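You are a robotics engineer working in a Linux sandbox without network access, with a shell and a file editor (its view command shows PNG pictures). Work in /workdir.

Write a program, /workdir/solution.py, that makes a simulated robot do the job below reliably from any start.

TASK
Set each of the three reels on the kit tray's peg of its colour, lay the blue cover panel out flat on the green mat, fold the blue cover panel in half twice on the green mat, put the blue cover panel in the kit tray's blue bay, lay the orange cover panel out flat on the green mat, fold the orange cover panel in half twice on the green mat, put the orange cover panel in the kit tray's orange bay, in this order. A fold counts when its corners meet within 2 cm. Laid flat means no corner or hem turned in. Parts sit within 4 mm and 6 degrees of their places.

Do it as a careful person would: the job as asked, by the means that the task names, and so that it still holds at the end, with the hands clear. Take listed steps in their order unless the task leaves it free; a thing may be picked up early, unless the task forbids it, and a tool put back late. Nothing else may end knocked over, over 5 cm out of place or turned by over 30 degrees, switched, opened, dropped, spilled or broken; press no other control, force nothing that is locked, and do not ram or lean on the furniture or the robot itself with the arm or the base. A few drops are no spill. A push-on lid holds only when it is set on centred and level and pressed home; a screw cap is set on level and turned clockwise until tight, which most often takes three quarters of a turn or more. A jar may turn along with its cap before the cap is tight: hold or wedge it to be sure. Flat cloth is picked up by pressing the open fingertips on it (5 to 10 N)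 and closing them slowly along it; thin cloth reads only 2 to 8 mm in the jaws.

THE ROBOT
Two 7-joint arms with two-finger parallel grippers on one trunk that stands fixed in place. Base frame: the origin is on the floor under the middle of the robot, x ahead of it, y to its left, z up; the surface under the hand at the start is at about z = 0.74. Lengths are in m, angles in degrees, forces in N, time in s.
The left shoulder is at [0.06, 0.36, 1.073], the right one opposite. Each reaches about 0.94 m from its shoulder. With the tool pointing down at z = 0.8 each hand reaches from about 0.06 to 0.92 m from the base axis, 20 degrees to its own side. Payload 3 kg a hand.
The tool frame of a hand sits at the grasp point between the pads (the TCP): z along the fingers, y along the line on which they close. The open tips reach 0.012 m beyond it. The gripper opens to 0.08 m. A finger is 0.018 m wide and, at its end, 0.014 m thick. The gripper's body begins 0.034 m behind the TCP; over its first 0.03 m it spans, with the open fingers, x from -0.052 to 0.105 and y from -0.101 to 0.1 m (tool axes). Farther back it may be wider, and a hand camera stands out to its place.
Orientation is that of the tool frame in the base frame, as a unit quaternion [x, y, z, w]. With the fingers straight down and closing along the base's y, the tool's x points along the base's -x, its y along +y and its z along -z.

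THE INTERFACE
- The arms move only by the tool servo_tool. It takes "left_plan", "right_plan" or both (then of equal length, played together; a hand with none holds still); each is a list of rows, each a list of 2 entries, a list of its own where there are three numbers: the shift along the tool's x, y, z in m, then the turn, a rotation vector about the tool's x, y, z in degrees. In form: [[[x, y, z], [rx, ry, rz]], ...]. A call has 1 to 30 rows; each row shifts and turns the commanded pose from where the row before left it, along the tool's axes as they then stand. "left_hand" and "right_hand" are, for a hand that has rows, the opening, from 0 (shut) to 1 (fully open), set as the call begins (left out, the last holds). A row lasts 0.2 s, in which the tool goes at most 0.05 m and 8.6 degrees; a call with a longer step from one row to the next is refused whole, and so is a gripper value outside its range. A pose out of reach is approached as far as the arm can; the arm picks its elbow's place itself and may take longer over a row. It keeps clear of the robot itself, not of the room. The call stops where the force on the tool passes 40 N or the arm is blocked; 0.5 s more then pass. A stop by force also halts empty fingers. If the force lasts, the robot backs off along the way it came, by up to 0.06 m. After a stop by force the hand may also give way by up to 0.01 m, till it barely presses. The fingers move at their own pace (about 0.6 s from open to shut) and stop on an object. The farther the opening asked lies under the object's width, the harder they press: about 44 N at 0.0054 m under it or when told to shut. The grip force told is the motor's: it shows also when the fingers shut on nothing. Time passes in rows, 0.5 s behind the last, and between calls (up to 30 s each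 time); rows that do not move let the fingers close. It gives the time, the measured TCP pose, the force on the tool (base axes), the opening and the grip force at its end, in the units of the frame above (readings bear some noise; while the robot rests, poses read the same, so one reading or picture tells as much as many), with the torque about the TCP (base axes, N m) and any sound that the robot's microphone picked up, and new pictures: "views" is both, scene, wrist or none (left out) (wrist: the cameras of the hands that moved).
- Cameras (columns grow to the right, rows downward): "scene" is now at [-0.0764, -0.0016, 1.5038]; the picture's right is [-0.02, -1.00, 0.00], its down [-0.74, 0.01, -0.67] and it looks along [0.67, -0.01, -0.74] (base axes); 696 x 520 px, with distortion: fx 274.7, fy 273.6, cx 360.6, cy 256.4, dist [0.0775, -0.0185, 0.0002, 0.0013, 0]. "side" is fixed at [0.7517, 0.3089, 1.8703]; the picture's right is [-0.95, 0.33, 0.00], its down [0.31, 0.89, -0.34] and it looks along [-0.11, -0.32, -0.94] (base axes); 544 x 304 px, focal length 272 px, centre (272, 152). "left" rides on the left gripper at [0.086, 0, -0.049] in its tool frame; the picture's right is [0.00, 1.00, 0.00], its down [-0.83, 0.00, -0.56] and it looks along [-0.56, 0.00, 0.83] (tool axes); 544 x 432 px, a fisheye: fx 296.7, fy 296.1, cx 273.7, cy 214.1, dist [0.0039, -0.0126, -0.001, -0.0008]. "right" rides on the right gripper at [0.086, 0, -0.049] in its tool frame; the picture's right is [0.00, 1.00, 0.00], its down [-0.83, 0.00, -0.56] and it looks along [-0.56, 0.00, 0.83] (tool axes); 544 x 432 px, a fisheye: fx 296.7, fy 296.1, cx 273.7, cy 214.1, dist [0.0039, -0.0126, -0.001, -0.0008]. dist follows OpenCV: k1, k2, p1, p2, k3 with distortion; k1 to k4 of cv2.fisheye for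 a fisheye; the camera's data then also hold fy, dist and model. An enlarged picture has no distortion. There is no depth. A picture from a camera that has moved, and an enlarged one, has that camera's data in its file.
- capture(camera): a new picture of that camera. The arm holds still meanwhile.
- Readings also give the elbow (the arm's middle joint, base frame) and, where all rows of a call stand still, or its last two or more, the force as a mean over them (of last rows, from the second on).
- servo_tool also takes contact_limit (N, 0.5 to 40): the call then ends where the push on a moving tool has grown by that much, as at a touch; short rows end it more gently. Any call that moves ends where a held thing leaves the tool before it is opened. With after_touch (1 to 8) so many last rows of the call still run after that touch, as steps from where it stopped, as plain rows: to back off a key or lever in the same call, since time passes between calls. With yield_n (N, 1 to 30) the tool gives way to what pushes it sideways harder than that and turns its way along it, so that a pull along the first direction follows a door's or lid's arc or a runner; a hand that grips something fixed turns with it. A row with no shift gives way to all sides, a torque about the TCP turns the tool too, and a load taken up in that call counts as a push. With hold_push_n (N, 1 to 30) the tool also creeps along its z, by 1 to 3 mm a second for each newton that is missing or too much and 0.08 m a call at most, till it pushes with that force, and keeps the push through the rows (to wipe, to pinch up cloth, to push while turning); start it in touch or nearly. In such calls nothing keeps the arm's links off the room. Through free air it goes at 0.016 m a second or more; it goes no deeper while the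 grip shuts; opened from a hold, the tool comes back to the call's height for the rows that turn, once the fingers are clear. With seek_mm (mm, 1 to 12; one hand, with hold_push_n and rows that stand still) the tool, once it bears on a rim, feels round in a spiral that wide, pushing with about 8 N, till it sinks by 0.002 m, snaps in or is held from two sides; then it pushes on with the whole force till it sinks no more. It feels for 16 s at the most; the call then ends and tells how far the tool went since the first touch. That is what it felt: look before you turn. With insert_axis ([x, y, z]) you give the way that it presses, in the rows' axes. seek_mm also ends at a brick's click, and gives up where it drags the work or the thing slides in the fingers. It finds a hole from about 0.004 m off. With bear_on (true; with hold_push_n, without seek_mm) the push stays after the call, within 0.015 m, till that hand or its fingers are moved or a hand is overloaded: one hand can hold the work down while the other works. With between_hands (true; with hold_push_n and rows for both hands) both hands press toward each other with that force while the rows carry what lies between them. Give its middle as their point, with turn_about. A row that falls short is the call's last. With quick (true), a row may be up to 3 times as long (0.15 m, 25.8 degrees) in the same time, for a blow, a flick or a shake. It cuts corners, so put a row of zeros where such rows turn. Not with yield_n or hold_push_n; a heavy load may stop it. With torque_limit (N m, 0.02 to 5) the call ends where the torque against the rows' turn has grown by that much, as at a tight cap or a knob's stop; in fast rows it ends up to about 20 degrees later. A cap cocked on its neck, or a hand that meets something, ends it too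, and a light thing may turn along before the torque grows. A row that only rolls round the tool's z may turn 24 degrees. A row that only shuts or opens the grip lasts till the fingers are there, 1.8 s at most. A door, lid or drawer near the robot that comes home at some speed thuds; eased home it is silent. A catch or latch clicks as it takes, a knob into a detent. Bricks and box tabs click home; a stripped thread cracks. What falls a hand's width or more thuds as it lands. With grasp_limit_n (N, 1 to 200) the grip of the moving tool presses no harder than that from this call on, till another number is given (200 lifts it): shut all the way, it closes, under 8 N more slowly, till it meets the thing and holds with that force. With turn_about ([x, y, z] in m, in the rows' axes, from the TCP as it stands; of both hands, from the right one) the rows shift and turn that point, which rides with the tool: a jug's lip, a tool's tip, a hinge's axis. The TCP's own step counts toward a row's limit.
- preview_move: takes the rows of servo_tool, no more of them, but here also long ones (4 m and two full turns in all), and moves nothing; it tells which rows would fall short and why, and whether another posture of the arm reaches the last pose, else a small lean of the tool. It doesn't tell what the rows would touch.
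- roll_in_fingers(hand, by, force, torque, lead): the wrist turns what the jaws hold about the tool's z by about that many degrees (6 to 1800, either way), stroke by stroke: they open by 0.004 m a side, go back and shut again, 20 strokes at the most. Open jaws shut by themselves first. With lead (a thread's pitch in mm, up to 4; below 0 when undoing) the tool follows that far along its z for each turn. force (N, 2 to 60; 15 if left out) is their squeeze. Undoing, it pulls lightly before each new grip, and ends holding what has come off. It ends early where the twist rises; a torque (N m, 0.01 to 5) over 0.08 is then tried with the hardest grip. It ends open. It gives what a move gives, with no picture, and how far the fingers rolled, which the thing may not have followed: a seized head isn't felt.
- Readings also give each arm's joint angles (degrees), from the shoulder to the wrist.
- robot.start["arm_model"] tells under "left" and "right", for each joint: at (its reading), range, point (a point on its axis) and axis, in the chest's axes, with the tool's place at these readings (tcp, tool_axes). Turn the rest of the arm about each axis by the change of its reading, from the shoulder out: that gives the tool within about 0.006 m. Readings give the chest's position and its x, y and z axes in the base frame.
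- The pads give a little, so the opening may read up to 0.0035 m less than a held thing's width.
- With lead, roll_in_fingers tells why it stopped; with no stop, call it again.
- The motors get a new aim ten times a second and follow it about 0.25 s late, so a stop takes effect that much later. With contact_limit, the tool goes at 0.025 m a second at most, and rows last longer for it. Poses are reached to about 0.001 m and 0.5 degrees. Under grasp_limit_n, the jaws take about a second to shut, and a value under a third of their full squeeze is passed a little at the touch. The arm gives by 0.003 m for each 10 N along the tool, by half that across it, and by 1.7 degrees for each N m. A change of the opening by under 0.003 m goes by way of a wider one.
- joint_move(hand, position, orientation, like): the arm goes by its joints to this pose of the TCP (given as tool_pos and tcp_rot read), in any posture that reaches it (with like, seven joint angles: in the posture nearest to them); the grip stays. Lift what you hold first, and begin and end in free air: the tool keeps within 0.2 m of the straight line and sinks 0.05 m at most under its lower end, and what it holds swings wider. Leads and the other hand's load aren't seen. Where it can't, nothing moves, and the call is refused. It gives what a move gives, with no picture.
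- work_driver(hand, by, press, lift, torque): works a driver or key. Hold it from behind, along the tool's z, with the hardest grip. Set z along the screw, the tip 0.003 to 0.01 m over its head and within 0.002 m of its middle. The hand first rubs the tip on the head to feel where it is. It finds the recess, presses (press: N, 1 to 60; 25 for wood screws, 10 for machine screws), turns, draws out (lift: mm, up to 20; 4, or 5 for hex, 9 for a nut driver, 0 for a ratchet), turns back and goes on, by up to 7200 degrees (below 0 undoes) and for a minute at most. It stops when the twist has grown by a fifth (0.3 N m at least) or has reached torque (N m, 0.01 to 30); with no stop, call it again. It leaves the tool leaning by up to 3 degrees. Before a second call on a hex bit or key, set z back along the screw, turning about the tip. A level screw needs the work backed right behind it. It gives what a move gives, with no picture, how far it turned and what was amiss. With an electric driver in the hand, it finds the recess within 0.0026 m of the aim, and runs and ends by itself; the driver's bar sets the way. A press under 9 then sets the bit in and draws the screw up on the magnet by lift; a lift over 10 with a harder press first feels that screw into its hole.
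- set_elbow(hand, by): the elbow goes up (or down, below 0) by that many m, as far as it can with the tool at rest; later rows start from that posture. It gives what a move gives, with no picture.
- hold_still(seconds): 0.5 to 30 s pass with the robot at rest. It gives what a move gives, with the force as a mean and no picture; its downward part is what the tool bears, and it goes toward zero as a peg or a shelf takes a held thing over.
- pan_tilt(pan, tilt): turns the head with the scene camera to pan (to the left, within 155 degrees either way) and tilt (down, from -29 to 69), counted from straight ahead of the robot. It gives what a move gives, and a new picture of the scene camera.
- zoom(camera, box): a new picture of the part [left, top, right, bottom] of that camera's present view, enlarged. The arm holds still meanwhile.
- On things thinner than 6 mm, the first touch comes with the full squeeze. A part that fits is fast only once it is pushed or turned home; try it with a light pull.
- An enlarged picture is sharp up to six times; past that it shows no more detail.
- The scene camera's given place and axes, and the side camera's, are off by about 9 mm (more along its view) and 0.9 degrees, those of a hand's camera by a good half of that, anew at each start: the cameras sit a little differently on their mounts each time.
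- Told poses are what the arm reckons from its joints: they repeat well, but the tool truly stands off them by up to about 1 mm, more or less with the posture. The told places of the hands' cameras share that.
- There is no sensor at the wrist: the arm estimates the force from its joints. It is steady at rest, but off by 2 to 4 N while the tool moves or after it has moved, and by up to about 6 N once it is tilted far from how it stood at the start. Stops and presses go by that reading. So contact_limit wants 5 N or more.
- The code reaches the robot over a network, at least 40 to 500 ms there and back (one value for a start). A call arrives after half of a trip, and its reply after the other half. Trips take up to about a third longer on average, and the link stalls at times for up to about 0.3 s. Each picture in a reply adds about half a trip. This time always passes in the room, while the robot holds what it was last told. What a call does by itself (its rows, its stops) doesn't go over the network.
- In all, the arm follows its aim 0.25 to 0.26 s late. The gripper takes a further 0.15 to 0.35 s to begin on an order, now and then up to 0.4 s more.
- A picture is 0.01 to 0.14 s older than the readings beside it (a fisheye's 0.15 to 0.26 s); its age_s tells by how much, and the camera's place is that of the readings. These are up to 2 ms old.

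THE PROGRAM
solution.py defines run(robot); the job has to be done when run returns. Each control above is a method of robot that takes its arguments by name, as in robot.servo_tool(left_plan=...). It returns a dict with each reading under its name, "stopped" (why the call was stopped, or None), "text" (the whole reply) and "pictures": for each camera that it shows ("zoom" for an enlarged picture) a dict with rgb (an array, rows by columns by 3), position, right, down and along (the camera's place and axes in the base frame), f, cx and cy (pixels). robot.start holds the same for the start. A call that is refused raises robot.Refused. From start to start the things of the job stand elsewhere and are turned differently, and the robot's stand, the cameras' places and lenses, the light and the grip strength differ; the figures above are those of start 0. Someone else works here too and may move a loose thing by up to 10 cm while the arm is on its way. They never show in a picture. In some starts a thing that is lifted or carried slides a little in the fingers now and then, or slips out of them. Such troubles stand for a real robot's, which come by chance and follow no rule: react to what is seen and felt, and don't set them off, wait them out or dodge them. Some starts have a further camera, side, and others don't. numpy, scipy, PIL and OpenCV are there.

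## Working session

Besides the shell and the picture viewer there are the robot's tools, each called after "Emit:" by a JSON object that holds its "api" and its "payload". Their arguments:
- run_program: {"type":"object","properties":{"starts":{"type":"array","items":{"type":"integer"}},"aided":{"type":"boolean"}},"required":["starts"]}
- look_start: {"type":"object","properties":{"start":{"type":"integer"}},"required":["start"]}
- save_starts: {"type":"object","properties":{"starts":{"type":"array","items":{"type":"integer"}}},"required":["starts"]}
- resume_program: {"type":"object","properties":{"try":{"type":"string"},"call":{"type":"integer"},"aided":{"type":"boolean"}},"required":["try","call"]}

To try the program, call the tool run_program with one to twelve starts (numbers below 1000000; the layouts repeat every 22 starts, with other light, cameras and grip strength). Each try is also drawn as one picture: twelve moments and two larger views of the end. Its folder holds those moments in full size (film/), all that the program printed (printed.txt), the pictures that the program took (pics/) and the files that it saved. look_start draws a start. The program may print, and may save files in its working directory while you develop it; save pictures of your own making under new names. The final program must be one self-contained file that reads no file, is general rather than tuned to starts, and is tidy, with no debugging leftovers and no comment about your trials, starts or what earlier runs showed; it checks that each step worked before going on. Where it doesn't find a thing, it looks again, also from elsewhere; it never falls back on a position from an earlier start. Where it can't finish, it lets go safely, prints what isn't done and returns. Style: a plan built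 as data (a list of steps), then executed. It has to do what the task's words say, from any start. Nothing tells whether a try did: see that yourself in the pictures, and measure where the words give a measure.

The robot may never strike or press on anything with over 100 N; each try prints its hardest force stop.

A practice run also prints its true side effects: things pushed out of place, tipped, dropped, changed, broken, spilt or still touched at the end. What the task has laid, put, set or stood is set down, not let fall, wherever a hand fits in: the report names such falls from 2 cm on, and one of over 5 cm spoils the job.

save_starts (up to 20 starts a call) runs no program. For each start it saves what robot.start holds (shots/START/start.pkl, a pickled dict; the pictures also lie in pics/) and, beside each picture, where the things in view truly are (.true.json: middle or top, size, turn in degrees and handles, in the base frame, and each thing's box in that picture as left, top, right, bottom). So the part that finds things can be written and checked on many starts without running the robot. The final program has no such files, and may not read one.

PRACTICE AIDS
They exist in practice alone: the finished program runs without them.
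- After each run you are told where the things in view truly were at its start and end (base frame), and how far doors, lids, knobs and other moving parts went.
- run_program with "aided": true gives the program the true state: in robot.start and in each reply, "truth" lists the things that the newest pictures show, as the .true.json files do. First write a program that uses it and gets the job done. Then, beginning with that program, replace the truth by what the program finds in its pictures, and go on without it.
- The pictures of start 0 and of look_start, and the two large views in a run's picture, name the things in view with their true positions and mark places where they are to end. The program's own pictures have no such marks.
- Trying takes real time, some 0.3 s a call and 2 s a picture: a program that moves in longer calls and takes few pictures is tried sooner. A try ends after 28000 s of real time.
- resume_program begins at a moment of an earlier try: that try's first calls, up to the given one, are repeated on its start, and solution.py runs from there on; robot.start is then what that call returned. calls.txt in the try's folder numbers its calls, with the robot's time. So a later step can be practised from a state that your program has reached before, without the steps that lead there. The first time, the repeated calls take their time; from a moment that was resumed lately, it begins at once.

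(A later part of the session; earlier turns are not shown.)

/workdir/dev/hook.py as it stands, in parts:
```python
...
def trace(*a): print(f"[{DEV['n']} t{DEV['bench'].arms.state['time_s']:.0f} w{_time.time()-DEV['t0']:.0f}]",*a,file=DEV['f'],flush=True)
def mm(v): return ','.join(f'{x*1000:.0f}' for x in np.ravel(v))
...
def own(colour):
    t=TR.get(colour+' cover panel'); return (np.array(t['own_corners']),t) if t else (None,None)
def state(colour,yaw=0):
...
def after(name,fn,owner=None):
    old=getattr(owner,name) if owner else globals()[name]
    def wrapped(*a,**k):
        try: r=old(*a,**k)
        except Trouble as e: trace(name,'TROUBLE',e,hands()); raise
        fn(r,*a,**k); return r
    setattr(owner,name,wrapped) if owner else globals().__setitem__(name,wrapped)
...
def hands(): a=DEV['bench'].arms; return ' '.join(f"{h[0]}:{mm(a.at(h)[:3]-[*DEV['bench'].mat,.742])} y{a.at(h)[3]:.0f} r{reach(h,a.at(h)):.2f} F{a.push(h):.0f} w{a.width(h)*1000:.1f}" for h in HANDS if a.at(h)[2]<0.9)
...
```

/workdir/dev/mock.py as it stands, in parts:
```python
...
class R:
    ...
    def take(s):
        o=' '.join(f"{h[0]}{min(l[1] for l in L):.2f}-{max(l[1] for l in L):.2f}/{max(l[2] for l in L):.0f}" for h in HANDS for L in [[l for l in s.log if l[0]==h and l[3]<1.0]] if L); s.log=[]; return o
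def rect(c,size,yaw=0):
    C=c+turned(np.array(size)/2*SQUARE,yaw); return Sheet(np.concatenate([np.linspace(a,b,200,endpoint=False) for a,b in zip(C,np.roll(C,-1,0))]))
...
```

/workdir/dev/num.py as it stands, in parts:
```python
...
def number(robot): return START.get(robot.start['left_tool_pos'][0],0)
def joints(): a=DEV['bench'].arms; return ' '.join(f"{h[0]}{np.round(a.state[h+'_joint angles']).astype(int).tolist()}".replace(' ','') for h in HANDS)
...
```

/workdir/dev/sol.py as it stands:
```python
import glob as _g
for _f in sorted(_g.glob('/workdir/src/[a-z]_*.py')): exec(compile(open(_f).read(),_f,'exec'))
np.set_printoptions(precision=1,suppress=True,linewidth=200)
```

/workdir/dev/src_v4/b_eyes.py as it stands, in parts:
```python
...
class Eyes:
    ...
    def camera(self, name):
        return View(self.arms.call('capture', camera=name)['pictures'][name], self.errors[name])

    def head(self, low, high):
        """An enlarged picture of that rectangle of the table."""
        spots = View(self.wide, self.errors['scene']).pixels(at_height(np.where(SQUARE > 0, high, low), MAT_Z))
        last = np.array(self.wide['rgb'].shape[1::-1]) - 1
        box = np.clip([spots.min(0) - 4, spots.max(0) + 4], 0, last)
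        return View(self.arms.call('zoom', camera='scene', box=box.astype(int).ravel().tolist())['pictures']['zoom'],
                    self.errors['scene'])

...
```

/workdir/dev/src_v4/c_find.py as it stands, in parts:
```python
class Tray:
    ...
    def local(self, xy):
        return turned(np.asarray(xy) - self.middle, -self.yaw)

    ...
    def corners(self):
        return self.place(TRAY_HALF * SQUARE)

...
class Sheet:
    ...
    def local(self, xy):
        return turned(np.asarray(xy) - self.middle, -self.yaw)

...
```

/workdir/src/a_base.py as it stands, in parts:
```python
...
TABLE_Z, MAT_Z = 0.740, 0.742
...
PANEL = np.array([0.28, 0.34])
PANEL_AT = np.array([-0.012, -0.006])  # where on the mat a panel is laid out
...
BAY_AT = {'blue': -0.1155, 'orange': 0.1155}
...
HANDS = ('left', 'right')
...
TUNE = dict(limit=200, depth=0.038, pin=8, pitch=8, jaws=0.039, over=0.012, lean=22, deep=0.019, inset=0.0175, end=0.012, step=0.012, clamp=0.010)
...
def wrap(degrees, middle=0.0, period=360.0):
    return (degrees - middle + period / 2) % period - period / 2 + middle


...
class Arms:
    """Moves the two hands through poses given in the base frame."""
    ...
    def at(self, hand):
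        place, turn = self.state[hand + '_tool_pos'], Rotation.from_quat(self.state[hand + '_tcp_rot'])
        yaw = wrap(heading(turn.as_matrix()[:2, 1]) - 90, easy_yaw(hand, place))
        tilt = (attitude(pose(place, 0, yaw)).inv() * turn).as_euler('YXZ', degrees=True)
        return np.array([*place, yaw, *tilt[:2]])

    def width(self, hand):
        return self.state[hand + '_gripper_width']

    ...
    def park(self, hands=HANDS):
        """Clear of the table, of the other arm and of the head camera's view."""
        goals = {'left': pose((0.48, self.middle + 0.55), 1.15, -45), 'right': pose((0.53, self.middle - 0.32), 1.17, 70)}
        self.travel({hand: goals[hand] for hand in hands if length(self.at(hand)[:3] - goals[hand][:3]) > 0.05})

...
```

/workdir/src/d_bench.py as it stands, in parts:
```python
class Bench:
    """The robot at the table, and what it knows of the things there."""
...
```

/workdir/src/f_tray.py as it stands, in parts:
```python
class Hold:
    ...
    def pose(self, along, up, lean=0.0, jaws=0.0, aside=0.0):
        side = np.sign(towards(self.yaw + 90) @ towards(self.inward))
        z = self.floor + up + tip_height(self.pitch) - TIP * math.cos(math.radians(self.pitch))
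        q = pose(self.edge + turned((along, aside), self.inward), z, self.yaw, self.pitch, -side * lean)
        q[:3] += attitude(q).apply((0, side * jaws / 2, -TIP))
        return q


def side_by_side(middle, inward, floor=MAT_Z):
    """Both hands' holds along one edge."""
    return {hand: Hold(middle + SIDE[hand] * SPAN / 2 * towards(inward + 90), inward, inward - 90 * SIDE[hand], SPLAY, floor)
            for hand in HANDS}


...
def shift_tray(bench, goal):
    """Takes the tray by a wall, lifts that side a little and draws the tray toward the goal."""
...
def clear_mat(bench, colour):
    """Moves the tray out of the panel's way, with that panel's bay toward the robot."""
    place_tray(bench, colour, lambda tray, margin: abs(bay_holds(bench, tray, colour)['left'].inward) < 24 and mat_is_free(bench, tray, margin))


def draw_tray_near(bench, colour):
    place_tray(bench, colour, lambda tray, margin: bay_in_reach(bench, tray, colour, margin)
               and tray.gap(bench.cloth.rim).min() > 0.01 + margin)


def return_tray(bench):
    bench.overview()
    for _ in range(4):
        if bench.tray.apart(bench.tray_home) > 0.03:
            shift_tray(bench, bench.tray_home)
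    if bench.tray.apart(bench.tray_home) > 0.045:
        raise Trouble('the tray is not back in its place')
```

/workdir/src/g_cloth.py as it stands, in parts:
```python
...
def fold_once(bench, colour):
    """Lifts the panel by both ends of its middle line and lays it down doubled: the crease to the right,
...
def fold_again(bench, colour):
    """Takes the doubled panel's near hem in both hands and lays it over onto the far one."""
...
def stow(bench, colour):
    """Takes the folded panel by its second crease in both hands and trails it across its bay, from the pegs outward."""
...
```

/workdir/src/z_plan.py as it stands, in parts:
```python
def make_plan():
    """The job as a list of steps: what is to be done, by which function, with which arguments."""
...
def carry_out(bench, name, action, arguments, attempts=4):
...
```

```bash
cd /workdir && cat src/f_tray.py src/z_plan.py; for f in dev/hook.py dev/num.py dev/z1.py dev/mock.py dev/ta.sh dev/build.sh; do echo "#### $f"; cat $f; done
```

```text
class Hold:
    """A hand at an edge of the cloth, steered by the tip of the finger that comes from outside."""

    def __init__(self, edge, inward, yaw, pitch, floor=MAT_Z):
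        self.edge, self.inward, self.yaw, self.pitch, self.floor = edge, inward, yaw, pitch, floor

    def pose(self, along, up, lean=0.0, jaws=0.0, aside=0.0):
        side = np.sign(towards(self.yaw + 90) @ towards(self.inward))
        z = self.floor + up + tip_height(self.pitch) - TIP * math.cos(math.radians(self.pitch))
        q = pose(self.edge + turned((along, aside), self.inward), z, self.yaw, self.pitch, -side * lean)
        q[:3] += attitude(q).apply((0, side * jaws / 2, -TIP))
        return q


def side_by_side(middle, inward, floor=MAT_Z):
    """Both hands' holds along one edge."""
    return {hand: Hold(middle + SIDE[hand] * SPAN / 2 * towards(inward + 90), inward, inward - 90 * SIDE[hand], SPLAY, floor)
            for hand in HANDS}


def bay_holds(bench, tray, colour):
    """The holds in which the hands have laid a folded panel into its bay, its crease along the outer wall."""
    side = np.sign(BAY_AT[colour])
    return side_by_side(tray.place((0, side * (TRAY_HALF[1] - 0.012))), wrap(tray.yaw - 90 * side), BAY_Z + bench.rise(tray))


def bay_in_reach(bench, tray, colour, margin):
    """Whether the bay faces the robot, both hands reach it, and they have room at the folded panel."""
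    holds, things = bay_holds(bench, tray, colour), bench.obstacles(tray=tray)
    crease = np.array([bench.table[0, 0] + 0.125, bench.handy])
    return (abs(holds['left'].inward) < 28 - 400 * margin
            and all(0.29 + margin < reach(hand, wrist(hold.pose(along, 0))) < REACH + 0.01 - margin
                    for hand, hold in holds.items() for along in (0.02, 0.16))
            and clearance(side_by_side(crease, 0)['right'].pose(0.04, 0), things) > margin)


def mat_is_free(bench, tray, margin):
    """Whether the tray leaves room for an open panel, and for the right hand at the ends of both folds."""
    things, far = bench.obstacles(tray=tray), bench.table[0, 0] + 0.25
    poses = [pose((far, bench.handy - 0.085), 0.765, 180, -8), pose(bench.mat + (0.11, -0.02), 0.757, 180, -8),
             side_by_side(np.array([far, bench.handy]), 0)['right'].pose(0, 0.010, -18)]
    return ((np.abs(tray.walls() - bench.mat - PANEL_AT) - PANEL / 2).max(1).min() > 0.012 + margin
            and min(clearance(q, things) for q in poses) > margin)


def best_stroke(bench, goal):
    """By which wall to take the tray, and its poses on the way to the goal, or part of the way if the hand cannot follow.
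    The side that is not lifted should not have to climb the mat's rim."""
    start, options = bench.tray, []
    walls = [((0, side * (TRAY_HALF[1] - 0.0015)), 90 * side) for side in (1, -1)]
    walls += [((side * (TRAY_HALF[0] - 0.0015), y), 90 - 90 * side) for side in (1, -1) for y in (-0.115, 0.115)]
    least = wrap(goal.yaw - start.yaw)
    for share, turn in itertools.product((1, 0.5), {least, wrap(least, -125 * np.sign(least)) if abs(least) > 120 else least}):
        stages = [Tray(start.middle + s * (goal.middle - start.middle), start.yaw + s * turn) for s in np.linspace(0, share, 13)]
        for tray in stages[1:]:
            tray.middle[1] += max(0, bench.table[0, 1] + 0.012 - tray.corners()[:, 1].min())
        tall = [things[things[:, 2] > 0.78] for things in (bench.obstacles(tray=tray) for tray in stages)]
        for (spot, out), half in itertools.product(walls, (90, -90)):
            poses = [pose(tray.place(spot), STRIP_Z - 0.003, tray.yaw + out + half) for tray in stages]
            if all(0.3 < reach('right', q) < REACH and twist('right', q) < 148 and clearance(q, things) > 0.008
                   for q, things in zip(poses, tall)):
                low = np.argsort(start.local(start.corners()) @ towards(out))[:2]
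                on_mat = np.array([bench.on_mat(np.linspace(*tray.corners()[low], 9)).max() > 0 for tray in stages])
                lead = unit(poses[-1][:2] - poses[0][:2] + 1e-6) @ unit(poses[6][:2] - stages[6].middle)
                cost = 4 * np.sum(on_mat[1:] & ~on_mat[:-1]) + 5 * (1 - share) - 0.5 * lead + twist('right', poses[6]) / 1000
                options.append((cost + abs(turn) / 400, stages, spot, out, half))
    if not options:
        raise Trouble('there is no way to move the tray')
    return min(options, key=lambda option: option[0])[1:]


def shift_tray(bench, goal):
    """Takes the tray by a wall, lifts that side a little and draws the tray toward the goal."""
    arms, z = bench.arms, STRIP_Z - 0.003
    stages, spot, out, half = best_stroke(bench, goal)
    grip = lambda tray: pose(tray.place(spot), z, tray.yaw + out + half)
    arms.alone('right', raised(grip(stages[0]), 0.16), jaws=0.02)
    bench.track_tray(bench.eyes.camera('right'))
    start, outside = bench.tray, 0.004 * towards(bench.tray.yaw + out)
    arms.go('right', raised(grip(start), 0.025, outside))
    if arms.feel('right', raised(grip(start), 0, outside)):
        raise Trouble("the hand met something at the tray's wall")
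    arms.go('right', grip(start), rest=2, jaws=0, grasp_limit_n=200)
    if not 0.0008 < arms.width('right') < 0.007:
        raise Trouble("the jaws missed the tray's wall")
    arms.glide({'right': [raised(grip(tray), 0.007) for tray in [start] + stages[1:]]}, step=0.02, turn=5)
    end = arms.at('right')
    arms.glide({'right': [pose(end, z, end[3])]}, step=0.005)
    bench.let_go(['right'], jaws=0.012)
    bench.tray = Tray(end[:2] - turned(spot, end[3] - out - half), end[3] - out - half)
    bench.overview()


def place_tray(bench, colour, suits):
    """Unless it suits as it stands, moves the tray to the nearest place that does, best one that suits the whole panel's work."""
    bench.overview()
    facing = 90 * np.sign(BAY_AT[colour])
    places = [Tray(bench.mat + (x, y), facing + turn) for x, y, turn in
              itertools.product(np.arange(0.02, 0.21, 0.02), np.arange(-0.44, -0.15, 0.01), range(-16, 17, 8))]
    places = [tray for tray in places if np.all(tray.corners() > bench.table[0] + 0.004)]
    for _ in range(5):
        if suits(bench.tray, 0.004):
            return
        fitting = [tray for tray in sorted(places, key=bench.tray.apart) if suits(tray, 0.018)]
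        if not fitting:
            break
        shift_tray(bench, next((tray for tray in fitting if mat_is_free(bench, tray, 0.018)
                                and bay_in_reach(bench, tray, colour, 0.018)), fitting[0]))
    raise Trouble('the tray does not stand where it is needed')


def clear_mat(bench, colour):
    """Moves the tray out of the panel's way, with that panel's bay toward the robot."""
    place_tray(bench, colour, lambda tray, margin: abs(bay_holds(bench, tray, colour)['left'].inward) < 24 and mat_is_free(bench, tray, margin))


def draw_tray_near(bench, colour):
    place_tray(bench, colour, lambda tray, margin: bay_in_reach(bench, tray, colour, margin)
               and tray.gap(bench.cloth.rim).min() > 0.01 + margin)


def return_tray(bench):
    bench.overview()
    for _ in range(4):
        if bench.tray.apart(bench.tray_home) > 0.03:
            shift_tray(bench, bench.tray_home)
    if bench.tray.apart(bench.tray_home) > 0.045:
        raise Trouble('the tray is not back in its place')


def make_plan():
    """The job as a list of steps: what is to be done, by which function, with which arguments."""
    plan = [('find the mat', Bench.find_mat, ())]
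    plan += [(f'set reel {number} of {len(REELS)} on its peg', set_reel, ()) for number in range(1, len(REELS) + 1)]
    for colour in ('blue', 'orange'):
        plan += [(f'make room for the {colour} panel', clear_mat, (colour,)),
                 (f'lay the {colour} panel out flat on the mat', lay_flat, (colour,)),
                 (f'fold the {colour} panel in half', fold_once, (colour,)),
                 (f'fold the {colour} panel in half again', fold_again, (colour,)),
                 (f'bring the {colour} bay within reach', draw_tray_near, (colour,)),
                 (f'put the {colour} panel in its bay', stow, (colour,))]
    return plan + [('put the tray back', return_tray, ())]


def carry_out(bench, name, action, arguments, attempts=4):
    for _ in range(attempts):
        try:
            action(bench, *arguments)
            return True
        except Trouble as trouble:
            print(f'{name}: {trouble}')
            bench.recover()
    return False


def run(robot):
    bench = Bench(robot)
    plan = make_plan()
    for number, step in enumerate(plan):
        if not carry_out(bench, *step):
            print('Not done:', '; '.join(name for name, _, _ in plan[number:]))
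            break
    else:
        print('The job is done.')
    carry_out(bench, 'clear the hands', lambda b: b.arms.park(), (), 2)
#### dev/hook.py


# ---------------- dev hook ----------------
import pickle as _pk, sys as _sys, time as _time
TR={}; LOG=[]; DEV=dict(colour='blue',n=0,t0=_time.time(),bench=None,f=open('trace.txt','w'))
def trace(*a): print(f"[{DEV['n']} t{DEV['bench'].arms.state['time_s']:.0f} w{_time.time()-DEV['t0']:.0f}]",*a,file=DEV['f'],flush=True)
def mm(v): return ','.join(f'{x*1000:.0f}' for x in np.ravel(v))
_call=Arms.call
def _call2(self,control,**k):
    try: r=_call(self,control,**k)
    except Trouble as e: trace('REFUSED',control,k.get('hand'),str(e)[-60:]); raise
    DEV['n']+=1
    if control=='servo_tool': DEV['text']=r.get('text','')
    for t in r.get('truth') or []: TR[t['name']]=t
    if DEV['bench'] and DEV['bench'].mat is not None and 'right_elbow' in r:
        DEV['ew']=min(DEV.get('ew',9),r['right_elbow'][1]-DEV['bench'].mat[1]+0.62); DEV['ez']=min(DEV.get('ez',9),r['right_elbow'][2])
    if control=='joint_move': trace('jm',k['hand'][0],np.round(r[k['hand']+'_joint angles']).astype(int).tolist(),r[k['hand']+'_elbow'],'err',mm(np.array(k['position'])-r[k['hand']+'_tool_pos']))
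    if control=='set_elbow': trace('elbow',k['hand'],f"{k['by']:.2f}",r[k['hand']+'_elbow'])
    who=[f.f_code.co_name for f,_ in __import__('traceback').walk_stack(_sys._getframe())]
    who=[w for w in who if w not in('wrapped','call','play','glide','move','go','wait','_call2','camera','head','above','<lambda>','<genexpr>')][:3]
    if r.get('stopped') and 'feel' not in who: trace('STOP',who[0],r['stopped'][11:80],hands())
    elif 'short' in r.get('text','') : trace('SHORT',who[0],r['text'][max(0,r['text'].index('short')-80):][:200].replace(chr(10),' '))
    if 'hold_push_n' in k and 'slide' in who: trace('slid',hands())
    if control in('capture','zoom'):
        p=dict(list(r['pictures'].values())[0]); f=f"my_{DEV['n']:03d}_{who[0]}.png"; cv2.imwrite(f,p.pop('rgb')[...,::-1]); b=DEV['bench']
        LOG.append(dict(n=DEV['n'],tag=who,file=f,cam=k['camera'],pic=p,truth=r.get('truth'),errors=b.eyes.errors,mat=b.mat,state={k:v for k,v in self.state.items() if k.endswith(('_pos','_rot','_width'))}))
        _pk.dump(LOG,open('log.pkl','wb'))
    return r
Arms.call=_call2
_init=Bench.__init__
def _init2(self,robot): _init(self,robot); DEV['bench']=self
Bench.__init__=_init2
def own(colour):
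    t=TR.get(colour+' cover panel'); return (np.array(t['own_corners']),t) if t else (None,None)
def state(colour,yaw=0):
    C,t=own(colour)
    if C is None: return ''
    b=DEV['bench']; D=np.linalg.norm(C[:,None]-C[None],axis=2); top=f"top{t['top_z']*1000-742:.0f}"
    if D.max()<0.09:
        m=C.mean(0); return f"Q MAX {D.max()*1000:.0f} "+' '.join(mm([*turned(c[:2]-m[:2],-yaw),c[2]-0.742]) for c in C)+' '+top
    if D[0,1]<0.07 and D[2,3]<0.07:
        if colour=='orange': C=C[[2,3,0,1]]
        u=heading(C[2]-C[1]); return f"H near {mm(turned((C[0]-C[1])[:2],-u))} far {mm(turned((C[3]-C[2])[:2],-u))} ang {u:.1f} {top}"
    return f"F open {t['lies_open']} "+' '.join(mm(c-[*b.mat,0.742]) for c in C)+f" {top}"
def after(name,fn,owner=None):
    old=getattr(owner,name) if owner else globals()[name]
    def wrapped(*a,**k):
        try: r=old(*a,**k)
        except Trouble as e: trace(name,'TROUBLE',e,hands()); raise
        fn(r,*a,**k); return r
    setattr(owner,name,wrapped) if owner else globals().__setitem__(name,wrapped)
def sh(s): b=DEV['bench']; return f"@{mm(s.middle-b.mat)} yaw {s.yaw:.1f} size {mm(s.size)} area {s.area/PANEL.prod():.3f}"
def hands(): a=DEV['bench'].arms; return ' '.join(f"{h[0]}:{mm(a.at(h)[:3]-[*DEV['bench'].mat,.742])} y{a.at(h)[3]:.0f} r{reach(h,a.at(h)):.2f} F{a.push(h):.0f} w{a.width(h)*1000:.1f}" for h in HANDS if a.at(h)[2]<0.9)
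after('see_panel',lambda r,b,c,*a,**k: trace('see',c,sh(r),'diag',mm(np.linalg.norm(r.corners[:2]-r.corners[2:],axis=1)),'|',state(c)))
def _above(r,b,c,xy,hint):
    trace('above',c,sh(r),'|',state(c,r.yaw if hint==0 else hint))
after('see_from_above',_above)
after('press',lambda r,*a,**k: trace('press',hands(),'j6',[round(DEV['bench'].arms.state[h+'_joint angles'][5]) for h in a[1]]))
after('pinch',lambda r,*a,**k: trace('pinch',hands()))
def _peeled(r,b,holds,*a):
    for hd in holds: b.eyes.camera(hd)
    trace('peel',hands(),'|',rel(DEV['colour'],list(holds.values())[0].edge,list(holds.values())[0].inward))
def rel(colour,o,yaw):
    C,t=own(colour); return '' if C is None else ' '.join(mm([*turned(c[:2]-o[:2],-yaw),c[2]-.742]) for c in C)
after('peel',_peeled)
after('draw_onto_mat',lambda r,*a: trace('lifted'))
after('slide',lambda r,b,s,g,t,*a,**k: trace('slide',r,'to',mm(g-b.mat),f'{t:.0f}'))
after('take_reel',lambda r,b,h,c,g: trace('take',c,hands()))
after('mount_reel',lambda r,b,c: trace('mounted',c))
after('shift_tray',lambda r,b,g: trace('tray',mm(b.tray.middle-b.mat),f'{b.tray.yaw:.0f} goal',mm(g.middle-b.mat),f'{g.yaw:.0f}'))
after('best_stroke',lambda r,b,g: trace('stroke',mm(r[1]),f'turn {r[0][-1].yaw-r[0][0].yaw:.0f}'))
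def _done(r,b,name,*a): trace('==',name,r,f"elbow-wall {DEV.pop('ew',0):.2f} elbowz {DEV.pop('ez',0):.2f}")
after('carry_out',_done)

_move=Arms.move
def _move2(self,goals,**k):
    try: _move(self,goals,**k)
    except Trouble as e: trace('MOVE',e,hands(),DEV['text'][:420].replace(chr(10),' '),[(self.state[h+'_joint angles'],self.state[h+'_elbow']) for h in goals]); raise
Arms.move=_move2
#### dev/num.py


START = {0.4726: 0, 0.5902: 1, 0.4973: 2, 0.604: 3, 0.4666: 4, 0.6206: 5, 0.5028: 6, 0.6357: 7, 0.4763: 8, 0.6134: 9, 0.6061: 10, 0.5906: 11, 0.6506: 12, 0.5061: 13, 0.5463: 14, 0.5122: 15, 0.5319: 16, 0.507: 17, 0.6659: 18, 0.591: 19, 0.5177: 20, 0.5416: 21, 0.5139: 22, 0.4993: 23, 0.6409: 40, 0.5927: 62, 0.5776: 84, 0.5211: 106, 0.5643: 128, 0.5245: 150, 0.6151: 172, 0.6556: 194, 0.5004: 216, 0.5286: 238, 0.554: 260}
def number(robot): return START.get(robot.start['left_tool_pos'][0],0)
def joints(): a=DEV['bench'].arms; return ' '.join(f"{h[0]}{np.round(a.state[h+'_joint angles']).astype(int).tolist()}".replace(' ','') for h in HANDS)
def shot(bench,hands_,tag):
    for hd in hands_: bench.eyes.camera(hd)
    tell(tag,hands(),'|',rel(DEV['colour'],np.array([bench.table[0,0],bench.mat[1]]),0))
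_shut=shut_on
def shut_on(bench,holds,spot,jaws):
    if len(holds)==2: tell('risen',joints())
    _shut(bench,holds,spot,jaws)
    if len(holds)==2: shot(bench,['left'],'shut')
_pinch=pinch
def pinch(bench,touches,*a):
    before=own(DEV['colour'])[0]; _pinch(bench,touches,*a)
    bench.eyes.camera('left'); C,t=own(DEV['colour'])
    tell('gather',' '.join(mm(d[:2]) for d in C-before),'top',mm(t['top_z']-.742))
after('take_hem',lambda r,b,h,o: tell('overhangs',mm(list(o.values()))))
#### dev/z1.py


def tell(*a): trace('>>',*a)
def bay(colour):
    """corners in the bay's frame: x along the pegs, y outward from the bay's middle"""
    C,t=own(colour); b=DEV['bench']; s=np.sign(BAY_AT[colour])
    L=b.tray.local(C[:,:2]); return ' '.join(mm([l[0],l[1]*s-0.1155,c[2]-.744]) for l,c in zip(L,C))
def _scooped(r,b,at):
    b.eyes.camera('right'); tell('scooped',hands(),state(DEV['colour'])[2:])
after('scoop',_scooped)
after('stow',lambda r,b,c: tell('stowed',state(c)[2:9],bay(c),state(c)[-6:]))
after('fold_again',lambda r,b,c: tell('fold2',state(c)[2:]))
after('fold_once',lambda r,b,c: tell('fold1',state(c)[2:]))
_go=Arms.go
def _go2(self,hand,*way,**k):
    _go(self,hand,*way,**k)
    if _sys._getframe(1).f_code.co_name=='stow':
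        if k.get('rest')==2: DEV['bench'].eyes.camera('scene'); C=own(DEV['colour'])[0]; tell('hang w',mm(self.width(hand)),mm(self.at(hand)[2]-C[:,2]),joints())
        if k.get('rest')==1: DEV['bench'].eyes.camera('right'); tell('laid w',mm(self.width(hand)),state(DEV['colour'])[2:9],joints())
Arms.go=_go2
def run(robot):
    bench=Bench(robot); N=number(robot)
    for name,action,args in make_plan():
        if action is lay_flat:
            DEV['colour']=args[0]; V=N+(args[0]=='orange')
            TUNE.update([dict(limit=4,shut=0),dict(limit=10,shut=0),dict(limit=200,shut=0.007)][V%3]); TUNE.update([dict(clamp=0.005,end=0.032),dict(clamp=0.010,end=0.034)][V%2])
            tell('VARIANT',args[0],{k:TUNE[k] for k in('limit','shut','clamp')})
        ok=carry_out(bench,name,action,args,1 if action in(fold_again,) else 3 if action is lay_flat else 2)
        if not ok and 'reel' not in name: break
    bench.arms.park(); bench.eyes.head(*bench.table); trace('END',state('blue'),'|',state('orange'))
#### dev/mock.py
# dry run of the cloth steps with ideal kinematics, for all layouts
import sys,pickle,time; sys.path.insert(0,'dev')
exec(open('dev/sol.py').read()); from tab import tr
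class R:
    class Refused(Exception): pass
    def __init__(s,st): s.start=st; s.s={k:v for k,v in st.items() if k!='pictures'}; s.log=[]; s.calls=0; s.rows=0
    def servo_tool(s,**k):
        s.calls+=1; s.rows+=max(len(k.get(h+'_plan',[])) for h in HANDS)
        for h in HANDS:
            p=np.array(s.s[h+'_tool_pos']); q=Rotation.from_quat(s.s[h+'_tcp_rot']); m=3 if k.get('quick') else 1
            for d,r in k.get(h+'_plan',[]):
                assert length(d)<=0.05*m and length(r)<=8.6*m,(d,r)
                p=p+q.apply(d); q=q*Rotation.from_rotvec(r,degrees=True)
                yaw=heading(q.as_matrix()[:2,1])-90
                s.log.append((h,reach(h,p-q.apply((0,0,.19))),abs(wrap(yaw-easy_yaw(h,p))),p[2]))
            s.s[h+'_tool_pos']=p; s.s[h+'_tcp_rot']=q.as_quat()
            if h+'_hand' in k: s.s[h+'_gripper_width']=max(0.002,k[h+'_hand']*.08)
            s.s[h+'_ft_force']=[0,0,6]
        return dict(s.s,stopped=None)
    def joint_move(s,hand,position,orientation,like): s.s[hand+'_tool_pos']=position; s.s[hand+'_tcp_rot']=orientation; return dict(s.s,stopped=None)
    def take(s):
        o=' '.join(f"{h[0]}{min(l[1] for l in L):.2f}-{max(l[1] for l in L):.2f}/{max(l[2] for l in L):.0f}" for h in HANDS for L in [[l for l in s.log if l[0]==h and l[3]<1.0]] if L); s.log=[]; return o
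def rect(c,size,yaw=0):
    C=c+turned(np.array(size)/2*SQUARE,yaw); return Sheet(np.concatenate([np.linspace(a,b,200,endpoint=False) for a,b in zip(C,np.roll(C,-1,0))]))
for n in map(int,sys.argv[1:]) if sys.argv[1:] else range(22):
    d=tr(n); r=R(pickle.load(open(f'shots/{n}/start.pkl','rb'))); b=Bench(r); m=np.array(d['green mat']['top'][:2]); b.eyes.calibrate=lambda rise: m; b.find_mat()
    b.arms.posture=lambda *a: np.zeros(7)
    c=np.array(d['kit tray']['centre'][:2]); o=np.array(d["kit tray's orange bay"]['top'][:2]); b.tray=home=Tray(c,heading(o-c)-90); b.mounted=set(REELS)
    b.overview=lambda: b.arms.park(); b.eyes.camera=lambda h: None; b.track_tray=lambda v: False
    t0=time.time(); clear_mat(b); out=f"{n} mat {b.mat*100} tray {(home.middle-b.mat)*100} {wrap(home.yaw):.0f} moved {(b.tray.middle-home.middle)*100} {b.tray.yaw-home.yaw:.0f} {time.time()-t0:.1f}s"; r.take()
    see_panel=lambda b,*a,**k: rect(b.mat,PANEL)
    def see_from_above(b,c,xy,hint): b.arms.park(['left']); return rect(xy,SIZES.pop(0))
    for colour in BAY_AT:
        SIZES=[(.292,.172),(.145,.172),(.145,.172),(.145,.172)]
        fold_once(b,colour); a=r.take(); fold_again(b,colour); f=r.take()
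        stow(b,colour)
        out+=f' | {r.take()}'
    print(out,flush=True)
#### dev/ta.sh
#!/bin/bash
# ta.sh run pattern [width]: trace lines of all starts of a run
cd /workdir; for f in $(ls -v runs/${1}_start*/trace.txt); do echo "== $(dirname $f | sed 's/.*start//')"; grep -E "$2" $f | sed -E 's/^\[[0-9]+ t[0-9]+ w[0-9]+\] (>> )?//; s/ y-?[0-9]+ r0/ r0/g; s/above (blue|orange) @[^|]*\|//' | cut -c1-${3:-170}; done
#### dev/build.sh
#!/bin/bash
# build.sh [extra dev files...]   (none: the final program)
cd /workdir; cat src/[a-z]_*.py "$@" > solution.py; python3 -m py_compile solution.py && python3 -m pyflakes solution.py 2>/dev/null | head; wc -l solution.py
```

```bash
cd /workdir && ls dev/src_v4 && grep -n -A32 "^def fold_again" dev/src_v4/g_cloth.py && grep -n "^TUNE" dev/src_v4/a_base.py && dev/ta.sh 073 'VARIANT|overhangs|fold1|fold2' 150 | head -90
```

```text
a_base.py
b_eyes.py
c_find.py
d_bench.py
e_reels.py
f_tray.py
g_cloth.py
z_plan.py
213:def fold_again(bench, colour):
214-    """Takes the doubled panel's near hem in both hands and lays it over onto the far one."""
215-    arms, sheet, rim = bench.arms, bench.cloth, bench.table[0, 0]
216-    far, near = sheet.corners[2:]
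217-    ys = {'right': near[1] - 0.152, 'left': near[1] - 0.021}
218-    holds = {hand: Hold(np.array([rim, y]), 0, -90 * SIDE[hand], -13, TABLE_Z) for hand, y in ys.items()}
219-    overhangs = {hand: rim - sheet.edge(np.array([rim + 0.05, y]), 180)[0] for hand, y in ys.items()}
220-    take_hem(bench, holds, overhangs)
221-    ends = {hand: sheet.edge(np.array([rim + 0.2, y]), 0)[0] - rim - TUNE['end'] for hand, y in ys.items()}
222-    aside = far[1] - near[1]
223-
224-    def both(*stages, **options):
225-        arms.move({hand: [hold.pose(share * ends[hand] + along, up, lean, aside=aside * min(1, 1.3 * share)) for share, along, up, lean in stages]
226-                   for hand, hold in holds.items()}, rest=1, **options)
227-
228-    for stages in ([(0, 0.030, 0.040, 15), (0, 0.082, 0.090, 5)], [(0.5, 0, 0.126, 0)], [(1, -0.078, 0.084, -5)], [(1, -0.025, 0.036, -12)],
229-                   [(1, -0.008, 0.017, -16), (1, 0, 0.010, -18)]):
230-        both(*stages, step=TUNE['step'])
231-    both((1, 0, 0.010, -18), jaws=0.008)
232-    both((1, 0.004, 0.014, -12), (1, 0.018, 0.027, -5), step=0.008, jaws=0.035)
233-    bench.picked.clear()
234-    both((1, 0.018, 0.06, 0), (0.5, 0, 0.13, 0))
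235-    bench.cloth = see_from_above(bench, colour, far + turned((-0.07, -0.085), sheet.yaw), 0)
236-    if not 0.21 < bench.cloth.area / PANEL.prod() < 0.3:
237-        raise Trouble('the second fold is poor')
238-
239-
240-def stow(bench, colour):
241-    """Takes the folded panel by its first crease and trails it into its bay."""
242-    arms = bench.arms
243-    bench.overview()
244-    packet = see_from_above(bench, colour, bench.cloth.middle, 0)
245-    trail = best_trail(bench, bench.tray, colour, packet.middle, packet.yaw - 90)
40:TUNE = dict(bend=38, slack=0.005, limit=3, depth=0.038, pin=8, comb=True, pitch=8, jaws=0.039, over=0.012, lean=22, deep=0.019, inset=0.0175, aim=(0.0, 0.002), end=0.032, aside=0.0, rise=0.0, step=0.012, near_pitch=-8)
== 0
VARIANT blue {'limit': 4, 'shut': 0, 'clamp': 0.005}
fold1 near -6,5 far -7,-1 ang 0.8 top13
overhangs 11,20
fold2 MAX 23 11,-2,0 -1,-5,4 0,3,0 -11,6,1 top22
VARIANT orange {'limit': 10, 'shut': 0, 'clamp': 0.01}
fold1 near -2,16 far -3,-2 ang 3.2 top18
overhangs 13,7
fold2 MAX 24 2,7,0 8,2,2 4,1,10 -12,-11,5 top27
== 1
VARIANT blue {'limit': 10, 'shut': 0, 'clamp': 0.01}
fold1 near -7,5 far -7,0 ang 0.6 top13
overhangs 10,20
== 2
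VARIANT blue {'limit': 200, 'shut': 0.007, 'clamp': 0.005}
fold1 near -9,5 far -8,2 ang 0.2 top12
overhangs 9,18
== 3
VARIANT blue {'limit': 4, 'shut': 0, 'clamp': 0.01}
fold1 near -8,5 far -8,1 ang 0.2 top13
overhangs 12,19
fold2 MAX 16 9,2,5 -5,-2,5 1,-2,0 -6,1,1 top20
VARIANT orange {'limit': 10, 'shut': 0, 'clamp': 0.005}
fold1 near -6,4 far -6,-3 ang 0.6 top16
overhangs 11,7
fold2 open 0.29 94,84,1 94,79,2 73,83,5 -68,-7,12 top30
== 4
VARIANT blue {'limit': 10, 'shut': 0, 'clamp': 0.005}
fold1 near -7,7 far -7,0 ang 1.0 top13
overhangs 11,20
== 5
VARIANT blue {'limit': 200, 'shut': 0.007, 'clamp': 0.01}
fold1 near 7,41 far 6,-3 ang 9.8 top19
overhangs 15,21
fold2 MAX 47 9,16,10 7,-30,2 -12,8,0 -5,5,2 top28
== 6
VARIANT blue {'limit': 4, 'shut': 0, 'clamp': 0.005}
fold1 near -7,7 far -7,0 ang 0.8 top13
overhangs 11,20
== 8
VARIANT blue {'limit': 200, 'shut': 0.007, 'clamp': 0.005}
fold1 near -6,7 far -6,-1 ang 1.0 top12
overhangs 11,19
fold2 MAX 12 5,1,1 -6,-3,5 2,2,0 -0,1,1 top20
VARIANT orange {'limit': 4, 'shut': 0, 'clamp': 0.01}
fold1 near -6,3 far -6,-3 ang 0.6 top16
overhangs 11,6
fold2 open 0.29 94,85,0 87,82,2 69,84,1 -77,-17,7 top33
== 10
VARIANT blue {'limit': 10, 'shut': 0, 'clamp': 0.005}
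fold1 near -7,5 far -7,-1 ang 0.6 top13
overhangs 12,20
fold2 MAX 11 4,-0,2 -5,-3,7 2,2,0 -1,2,2 top20
VARIANT orange {'limit': 200, 'shut': 0.007, 'clamp': 0.01}
fold1 near -10,4 far -10,-7 ang 2.0 top20
overhangs 16,12
fold2 MAX 31 14,3,0 3,-5,1 -0,4,0 -16,-3,4 top28
== 11
VARIANT blue {'limit': 200, 'shut': 0.007, 'clamp': 0.01}
fold1 near -7,7 far -7,0 ang 1.0 top12
overhangs 12,21
== 13
VARIANT blue {'limit': 10, 'shut': 0, 'clamp': 0.01}
== 15
VARIANT blue {'limit': 4, 'shut': 0, 'clamp': 0.01}
```

```bash
cd /workdir && cat > dev/z1.py <<'EOF'


def tell(*a): trace('>>',*a)
def bay(colour):
    """corners in the bay's frame: x along the pegs, y outward from the bay's middle"""
    C,t=own(colour); b=DEV['bench']; s=np.sign(BAY_AT[colour])
    L=b.tray.local(C[:,:2]); return ' '.join(mm([l[0],l[1]*s-0.1155,c[2]-.744]) for l,c in zip(L,C))
def _scooped(r,b,at):
    b.eyes.camera('right'); tell('scooped',hands(),state(DEV['colour'])[2:])
after('scoop',_scooped)
after('stow',lambda r,b,c: tell('stowed',state(c)[2:9],bay(c),state(c)[-6:]))
after('fold_again',lambda r,b,c: tell('fold2',state(c)[2:]))
after('fold_once',lambda r,b,c: tell('fold1',state(c)[2:]))
_mv=Arms.move
def _mv2(self,goals,**k):
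    _mv(self,goals,**k)
    if _sys._getframe(2).f_code.co_name=='stow':
        w=mm([self.width(h) for h in HANDS])
        if k.get('rest')==2: DEV['bench'].eyes.camera('scene'); C=own(DEV['colour'])[0]; tell('hang w',w,mm(self.at('right')[2]-C[:,2]),state(DEV['colour'])[2:9],joints())
        if k.get('rest')==1: DEV['bench'].eyes.camera('right'); tell('laid w',w,state(DEV['colour'])[2:9],joints())
Arms.move=_mv2
VARIANTS=[dict(limit=200,depth=0.038),dict(limit=6,depth=0.038),dict(limit=200,depth=0.030),dict(limit=6,depth=0.046)]
def run(robot):
    bench=Bench(robot); N=number(robot)
    for name,action,args in make_plan():
        if action is lay_flat:
            DEV['colour']=args[0]; V=ORDER.index(N)+2*(args[0]=='orange')
            TUNE.update(VARIANTS[V%4]); TUNE.update([dict(clamp=0.005,end=0.012),dict(clamp=0.010,end=0.014)][V//2%2 if args[0]=='blue' else (V//4)%2])
            tell('VARIANT',args[0],{k:TUNE[k] for k in('limit','depth','clamp')})
        ok=carry_out(bench,name,action,args,1 if action in(fold_again,) else 3 if action is lay_flat else 2)
        if not ok and 'reel' not in name: break
    bench.arms.park(); bench.eyes.head(*bench.table); trace('END',state('blue'),'|',state('orange'))
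ORDER=[0,1,2,4,5,6,10,12,13,16,19,21]
EOF
python3 - <<'EOF'
import re
s=open('/workdir/dev/mock.py').read()
i=s.index("    t0=time.time(); clear_mat(b)")
s=s[:i]+'''    t0=time.time(); b.tray_home=home; out=f"{n} mat {b.mat*100} tray {np.round((home.middle-b.mat)*100)} {wrap(home.yaw):.0f}"; r.take()
    see_panel=lambda b,*a,**k: rect(b.mat+PANEL_AT,PANEL)
    def see_from_above(b,c,xy,hint): b.arms.park(['left']); return rect(xy,SIZES.pop(0))
    def trayinfo(tag):
        global out
        out+=f" [{tag} {CNT[0]} {np.round((b.tray.middle-b.mat)*100).astype(int)} {wrap(b.tray.yaw):.0f}]"; CNT[0]=0; r.take()
    try:
        for colour in BAY_AT:
            SIZES=[(.292,.172),(.145,.172),(.145,.172),(.145,.172)]
            clear_mat(b,colour); trayinfo('clear')
            fold_once(b,colour); a=r.take(); fold_again(b,colour); f=r.take()
            draw_tray_near(b,colour); trayinfo('near')
            stow(b,colour)
            out+=f' {r.take()}\\n   '
        return_tray(b); trayinfo('back')
    except Trouble as e: out+=f' TROUBLE {e}'
    print(out,f'{time.time()-t0:.1f}s',flush=True)
'''
s=s.replace("for n in map(int","CNT=[0]; _st=shift_tray\ndef shift_tray(b,g): CNT[0]+=1; _st(b,g)\nfor n in map(int")
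open('/workdir/dev/mock.py','w').write(s)
EOF
dev/build.sh dev/hook.py dev/num.py dev/z1.py; nproc; (for k in "0 1 2 3 4 5" "6 7 8 9 10" "11 12 13 14 15" "16 17 18 19 20 21"; do OMP_NUM_THREADS=1 python3 dev/mock.py $k > /tmp/mock_${k%% *}.txt 2>&1 & done; wait); cat /tmp/mock_0.txt /tmp/mock_6.txt /tmp/mock_11.txt /tmp/mock_16.txt
```

```text
1357 solution.py
2
0 mat [59.   1.5] tray [  7. -40.] 120 [clear 3 [  8 -39] -74] TROUBLE the tray does not stand where it is needed 8.7s
1 mat [ 44.  -13.5] tray [ 13. -23.] -99 [clear 1 [ 14 -36] -98] [near 1 [  8 -24] -90] l0.42-0.75/21 r0.32-0.48/61
    [clear 1 [  8 -33] 90] [near 1 [  8 -24] 90] l0.42-0.75/21 r0.32-0.48/61
    [back 1 [ 13 -23] -99] 8.8s
2 mat [44.   6.5] tray [ 12. -39.] 68 [clear 1 [ 12 -42] -82] [near 0 [ 12 -42] -82] l0.42-0.75/27 r0.37-0.49/67
    [clear 2 [ 12 -41] 90] [near 0 [ 12 -41] 90] l0.42-0.75/18 r0.34-0.49/54
    [back 1 [ 12 -39] 68] 7.1s
3 mat [54.  -3.5] tray [  1. -18.] -3 [clear 1 [  8 -35] -74] [near 1 [  2 -31] -90] l0.50-0.75/18 r0.34-0.58/54
    [clear 2 [  6 -38] 74] [near 1 [  2 -31] 90] l0.50-0.75/18 r0.34-0.58/54
    [back 1 [  1 -18] -3] 12.8s
4 mat [49.   1.5] tray [ 12. -40.] 113 [clear 1 [  8 -36] -90] [near 0 [  8 -36] -90] l0.46-0.76/17 r0.35-0.53/54
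    [clear 1 [  8 -36] 90] [near 0 [  8 -36] 90] l0.46-0.76/17 r0.35-0.53/54
    [back 1 [ 12 -40] 113] 2.8s
5 mat [54.  -3.5] tray [  5. -35.] 96 [clear 1 [  6 -35] -90] [near 1 [  2 -31] -90] l0.50-0.75/18 r0.34-0.58/54
    [clear 2 [  6 -38] 74] [near 1 [  2 -31] 90] l0.50-0.75/18 r0.34-0.58/54
    [back 1 [  5 -35] 96] 5.8s
6 mat [44.  -3.5] tray [ 16. -38.] -95 [clear 0 [ 16 -38] -95] [near 1 [ 10 -33] -90] l0.42-0.75/20 r0.33-0.49/58
    [clear 2 [ 10 -33] 90] [near 0 [ 10 -33] 90] l0.42-0.75/20 r0.33-0.49/58
    [back 1 [ 16 -38] -95] 7.4s
7 mat [44.  -3.5] tray [  5. -37.] 106 [clear 2 [  4 -36] -82] [near 0 [  4 -36] -82] l0.42-0.75/34 r0.32-0.49/79
    [clear 2 [  4 -36] 98] [near 0 [  4 -36] 98] l0.42-0.75/34 r0.32-0.49/79
    [back 1 [  5 -37] 106] 8.4s
8 mat [54.  -3.5] tray [  6. -33.] -90 [clear 0 [  6 -33] -90] [near 1 [  2 -31] -90] l0.50-0.75/18 r0.34-0.58/54
    [clear 2 [  6 -38] 74] [near 1 [  2 -31] 90] l0.50-0.75/18 r0.34-0.58/54
    [back 1 [  6 -33] -90] 11.7s
9 mat [49.   1.5] tray [ 16. -33.] -132 [clear 1 [  8 -36] -90] [near 0 [  8 -36] -90] l0.46-0.76/17 r0.35-0.53/54
    [clear 1 [  8 -36] 90] [near 0 [  8 -36] 90] l0.46-0.76/17 r0.35-0.53/54
    [back 1 [ 16 -33] -132] 5.1s
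10 mat [59.  -8.5] tray [ 10. -29.] 91 [clear 2 [ 14 -38] -106] TROUBLE the tray does not stand where it is needed 5.7s
11 mat [49.   1.5] tray [  9. -41.] -100 [clear 0 [  9 -41] -100] [near 1 [  4 -39] -90] l0.46-0.76/21 r0.33-0.53/61
    [clear 2 [  4 -37] 90] [near 0 [  4 -37] 90] l0.46-0.74/20 r0.32-0.53/57
    [back 1 [  9 -41] -100] 7.5s
12 mat [49.  -8.5] tray [ 15. -38.] -97 [clear 0 [ 15 -38] -97] [near 1 [  8 -26] -90] l0.46-0.76/17 r0.35-0.53/54
    [clear 1 [  8 -33] 90] [near 1 [  4 -29] 90] l0.46-0.76/21 r0.33-0.53/61
    [back 1 [ 15 -38] -97] 7.0s
13 mat [49.   1.5] tray [  5. -37.] -80 [clear 0 [  5 -37] -80] [near 0 [  5 -37] -80] l0.46-0.75/31 r0.36-0.53/71
    [clear 2 [  6 -37] 90] [near 0 [  6 -37] 90] l0.46-0.75/19 r0.34-0.53/56
    [back 2 [  5 -37] -80] 5.8s
14 mat [49.   1.5] tray [ 11. -41.] 92 [clear 1 [  8 -36] -90] [near 0 [  8 -36] -90] l0.46-0.76/17 r0.35-0.53/54
    [clear 1 [  8 -36] 90] [near 0 [  8 -36] 90] l0.46-0.76/17 r0.35-0.53/54
    [back 1 [ 11 -41] 92] 5.8s
15 mat [49.   1.5] tray [  1. -20.] -173 [clear 1 [  6 -36] -90] [near 0 [  6 -36] -90] l0.46-0.74/18 r0.33-0.53/54
    [clear 2 [  6 -36] 90] [near 0 [  6 -36] 90] l0.46-0.74/18 r0.33-0.53/54
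    [back 1 [  1 -20] -173] 6.9s
16 mat [49.   1.5] tray [ 10. -37.] -98 [clear 0 [ 10 -37] -98] [near 1 [  8 -36] -90] l0.46-0.76/17 r0.35-0.53/54
    [clear 1 [  8 -36] 90] [near 0 [  8 -36] 90] l0.46-0.76/17 r0.35-0.53/54
    [back 1 [ 10 -37] -98] 5.2s
17 mat [49.   1.5] tray [ 14. -36.] 113 [clear 1 [  8 -36] -90] [near 0 [  8 -36] -90] l0.46-0.76/17 r0.35-0.53/54
    [clear 1 [  8 -36] 90] [near 0 [  8 -36] 90] l0.46-0.76/17 r0.35-0.53/54
    [back 1 [ 14 -36] 113] 3.6s
18 mat [49.  -8.5] tray [  8. -38.] 93 [clear 1 [  8 -38] -106] [near 1 [  4 -29] -90] l0.46-0.76/21 r0.33-0.53/61
    [clear 1 [  4 -33] 90] [near 1 [  4 -29] 90] l0.46-0.76/21 r0.33-0.53/61
    [back 1 [  8 -38] 93] 11.0s
19 mat [54.  -3.5] tray [  8. -32.] 16 [clear 1 [  6 -36] -74] [near 1 [  2 -31] -90] l0.50-0.75/18 r0.34-0.58/54
    [clear 2 [  6 -38] 74] [near 1 [  2 -31] 90] l0.50-0.75/18 r0.34-0.58/54
    [back 1 [  8 -32] 16] 14.5s
20 mat [59.   1.5] tray [ 11. -41.] 117 TROUBLE there is no way to move the tray 4.0s
21 mat [49.   1.5] tray [ 16. -39.] -97 [clear 2 [ 16 -39] -97] [near 1 [  8 -36] -90] l0.46-0.76/17 r0.35-0.53/54
    [clear 1 [  8 -36] 90] [near 0 [  8 -36] 90] l0.46-0.76/17 r0.35-0.53/54
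    [back 1 [ 16 -39] -97] 2.1s
```

```bash
cd /workdir && python3 - <<'EOF'
s=open('src/f_tray.py').read()
s=s.replace("""             side_by_side(np.array([far, bench.handy]), 0)['right'].pose(0, 0.010, -18)]""","""             side_by_side(np.array([far, bench.handy]), 0)['right'].pose(0, 0.010, -18),
             side_by_side(np.array([bench.table[0, 0], bench.handy]), 0, TABLE_Z)['right'].pose(-0.02, -0.019, 22, 0.08)]""")
s=s.replace("np.arange(0.02, 0.21, 0.02), np.arange(-0.44, -0.15, 0.01)","np.arange(-0.02, 0.21, 0.02), np.arange(-0.44, -0.15, 0.01)")
s=s.replace("if np.all(tray.corners() > bench.table[0] + 0.004)]","if np.all(tray.corners() > np.maximum(bench.table[0] + (-0.04, 0.004), (0.26, -1)))]")
open('src/f_tray.py','w').write(s)
s=open('dev/mock.py').read()
s=s.replace("def shift_tray(b,g): CNT[0]+=1; _st(b,g)","""def shift_tray(b,g):
    CNT[0]+=1
    if os.environ.get('V'): print('  stroke',np.round((b.tray.middle-b.mat)*100),round(wrap(b.tray.yaw)),'->',np.round((g.middle-b.mat)*100),round(g.yaw))
    _st(b,g)""").replace("import sys,","import os,sys,").replace("out+=f' TROUBLE {e}'","out+=f' TROUBLE {e}'; CNT[0]=0")
open('dev/mock.py','w').write(s)
EOF
V=1 python3 dev/mock.py 0 10 20
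```

```text
  stroke [  7. -40.] 120 -> [ -2. -36.] -90
  stroke [  2. -36.] 15 -> [ -2. -36.] -90
  stroke [ -2. -36.] -90 -> [ -2. -36.] 90
  stroke [ -2. -36.] 90 -> [  7. -40.] -240
0 mat [59.   1.5] tray [  7. -40.] 120 [clear 2 [ -2 -36] -90] [near 0 [ -2 -36] -90] l0.54-0.76/17 r0.35-0.62/54
    [clear 1 [ -2 -36] 90] [near 0 [ -2 -36] 90] l0.54-0.76/17 r0.35-0.62/54
    [back 1 [  7 -38] 120] 5.5s
  stroke [ 10. -29.] 91 -> [ 10. -33.] -90
  stroke [ 10. -31.] -179 -> [ 14. -38.] -106
  stroke [ 14. -38.] -106 -> [ -2. -26.] -90
  stroke [ -2. -26.] -90 -> [ -2. -33.] 90
  stroke [ -2. -33.] 90 -> [ -2. -26.] 90
  stroke [ -2. -26.] 90 -> [ 10. -29.] -269
10 mat [59.  -8.5] tray [ 10. -29.] 91 [clear 2 [ 14 -38] -106] [near 1 [ -2 -26] -90] l0.54-0.76/17 r0.35-0.62/54
    [clear 1 [ -2 -33] 90] [near 1 [ -2 -26] 90] l0.54-0.76/17 r0.35-0.62/54
    [back 1 [ 10 -29] 91] 7.9s
  stroke [ 11. -41.] 117 -> [ -2. -36.] -90
  stroke [  4. -36.] 13 -> [ -2. -36.] -90
  stroke [ -2. -36.] -90 -> [ -2. -36.] 90
  stroke [ -2. -36.] 90 -> [ 11. -41.] -243
20 mat [59.   1.5] tray [ 11. -41.] 117 [clear 2 [ -2 -36] -90] [near 0 [ -2 -36] -90] l0.54-0.76/17 r0.35-0.62/54
    [clear 1 [ -2 -36] 90] [near 0 [ -2 -36] 90] l0.54-0.76/17 r0.35-0.62/54
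    [back 1 [ 11 -39] 117] 4.4s
```

```bash
cd /workdir && (for k in "1 2 3 4 5 6 7 8 9" "11 12 13 14 15 16 17 18 19 21"; do OMP_NUM_THREADS=1 python3 dev/mock.py $k > /tmp/mock_${k%% *}.txt 2>&1 & done; wait); cat /tmp/mock_1.txt /tmp/mock_11.txt | grep -c back; grep -E "TROUBLE|Error" /tmp/mock_1.txt /tmp/mock_11.txt; dev/build.sh dev/hook.py dev/num.py dev/z1.py; cp -r src dev/src_v5
```

```text
19
1358 solution.py
```

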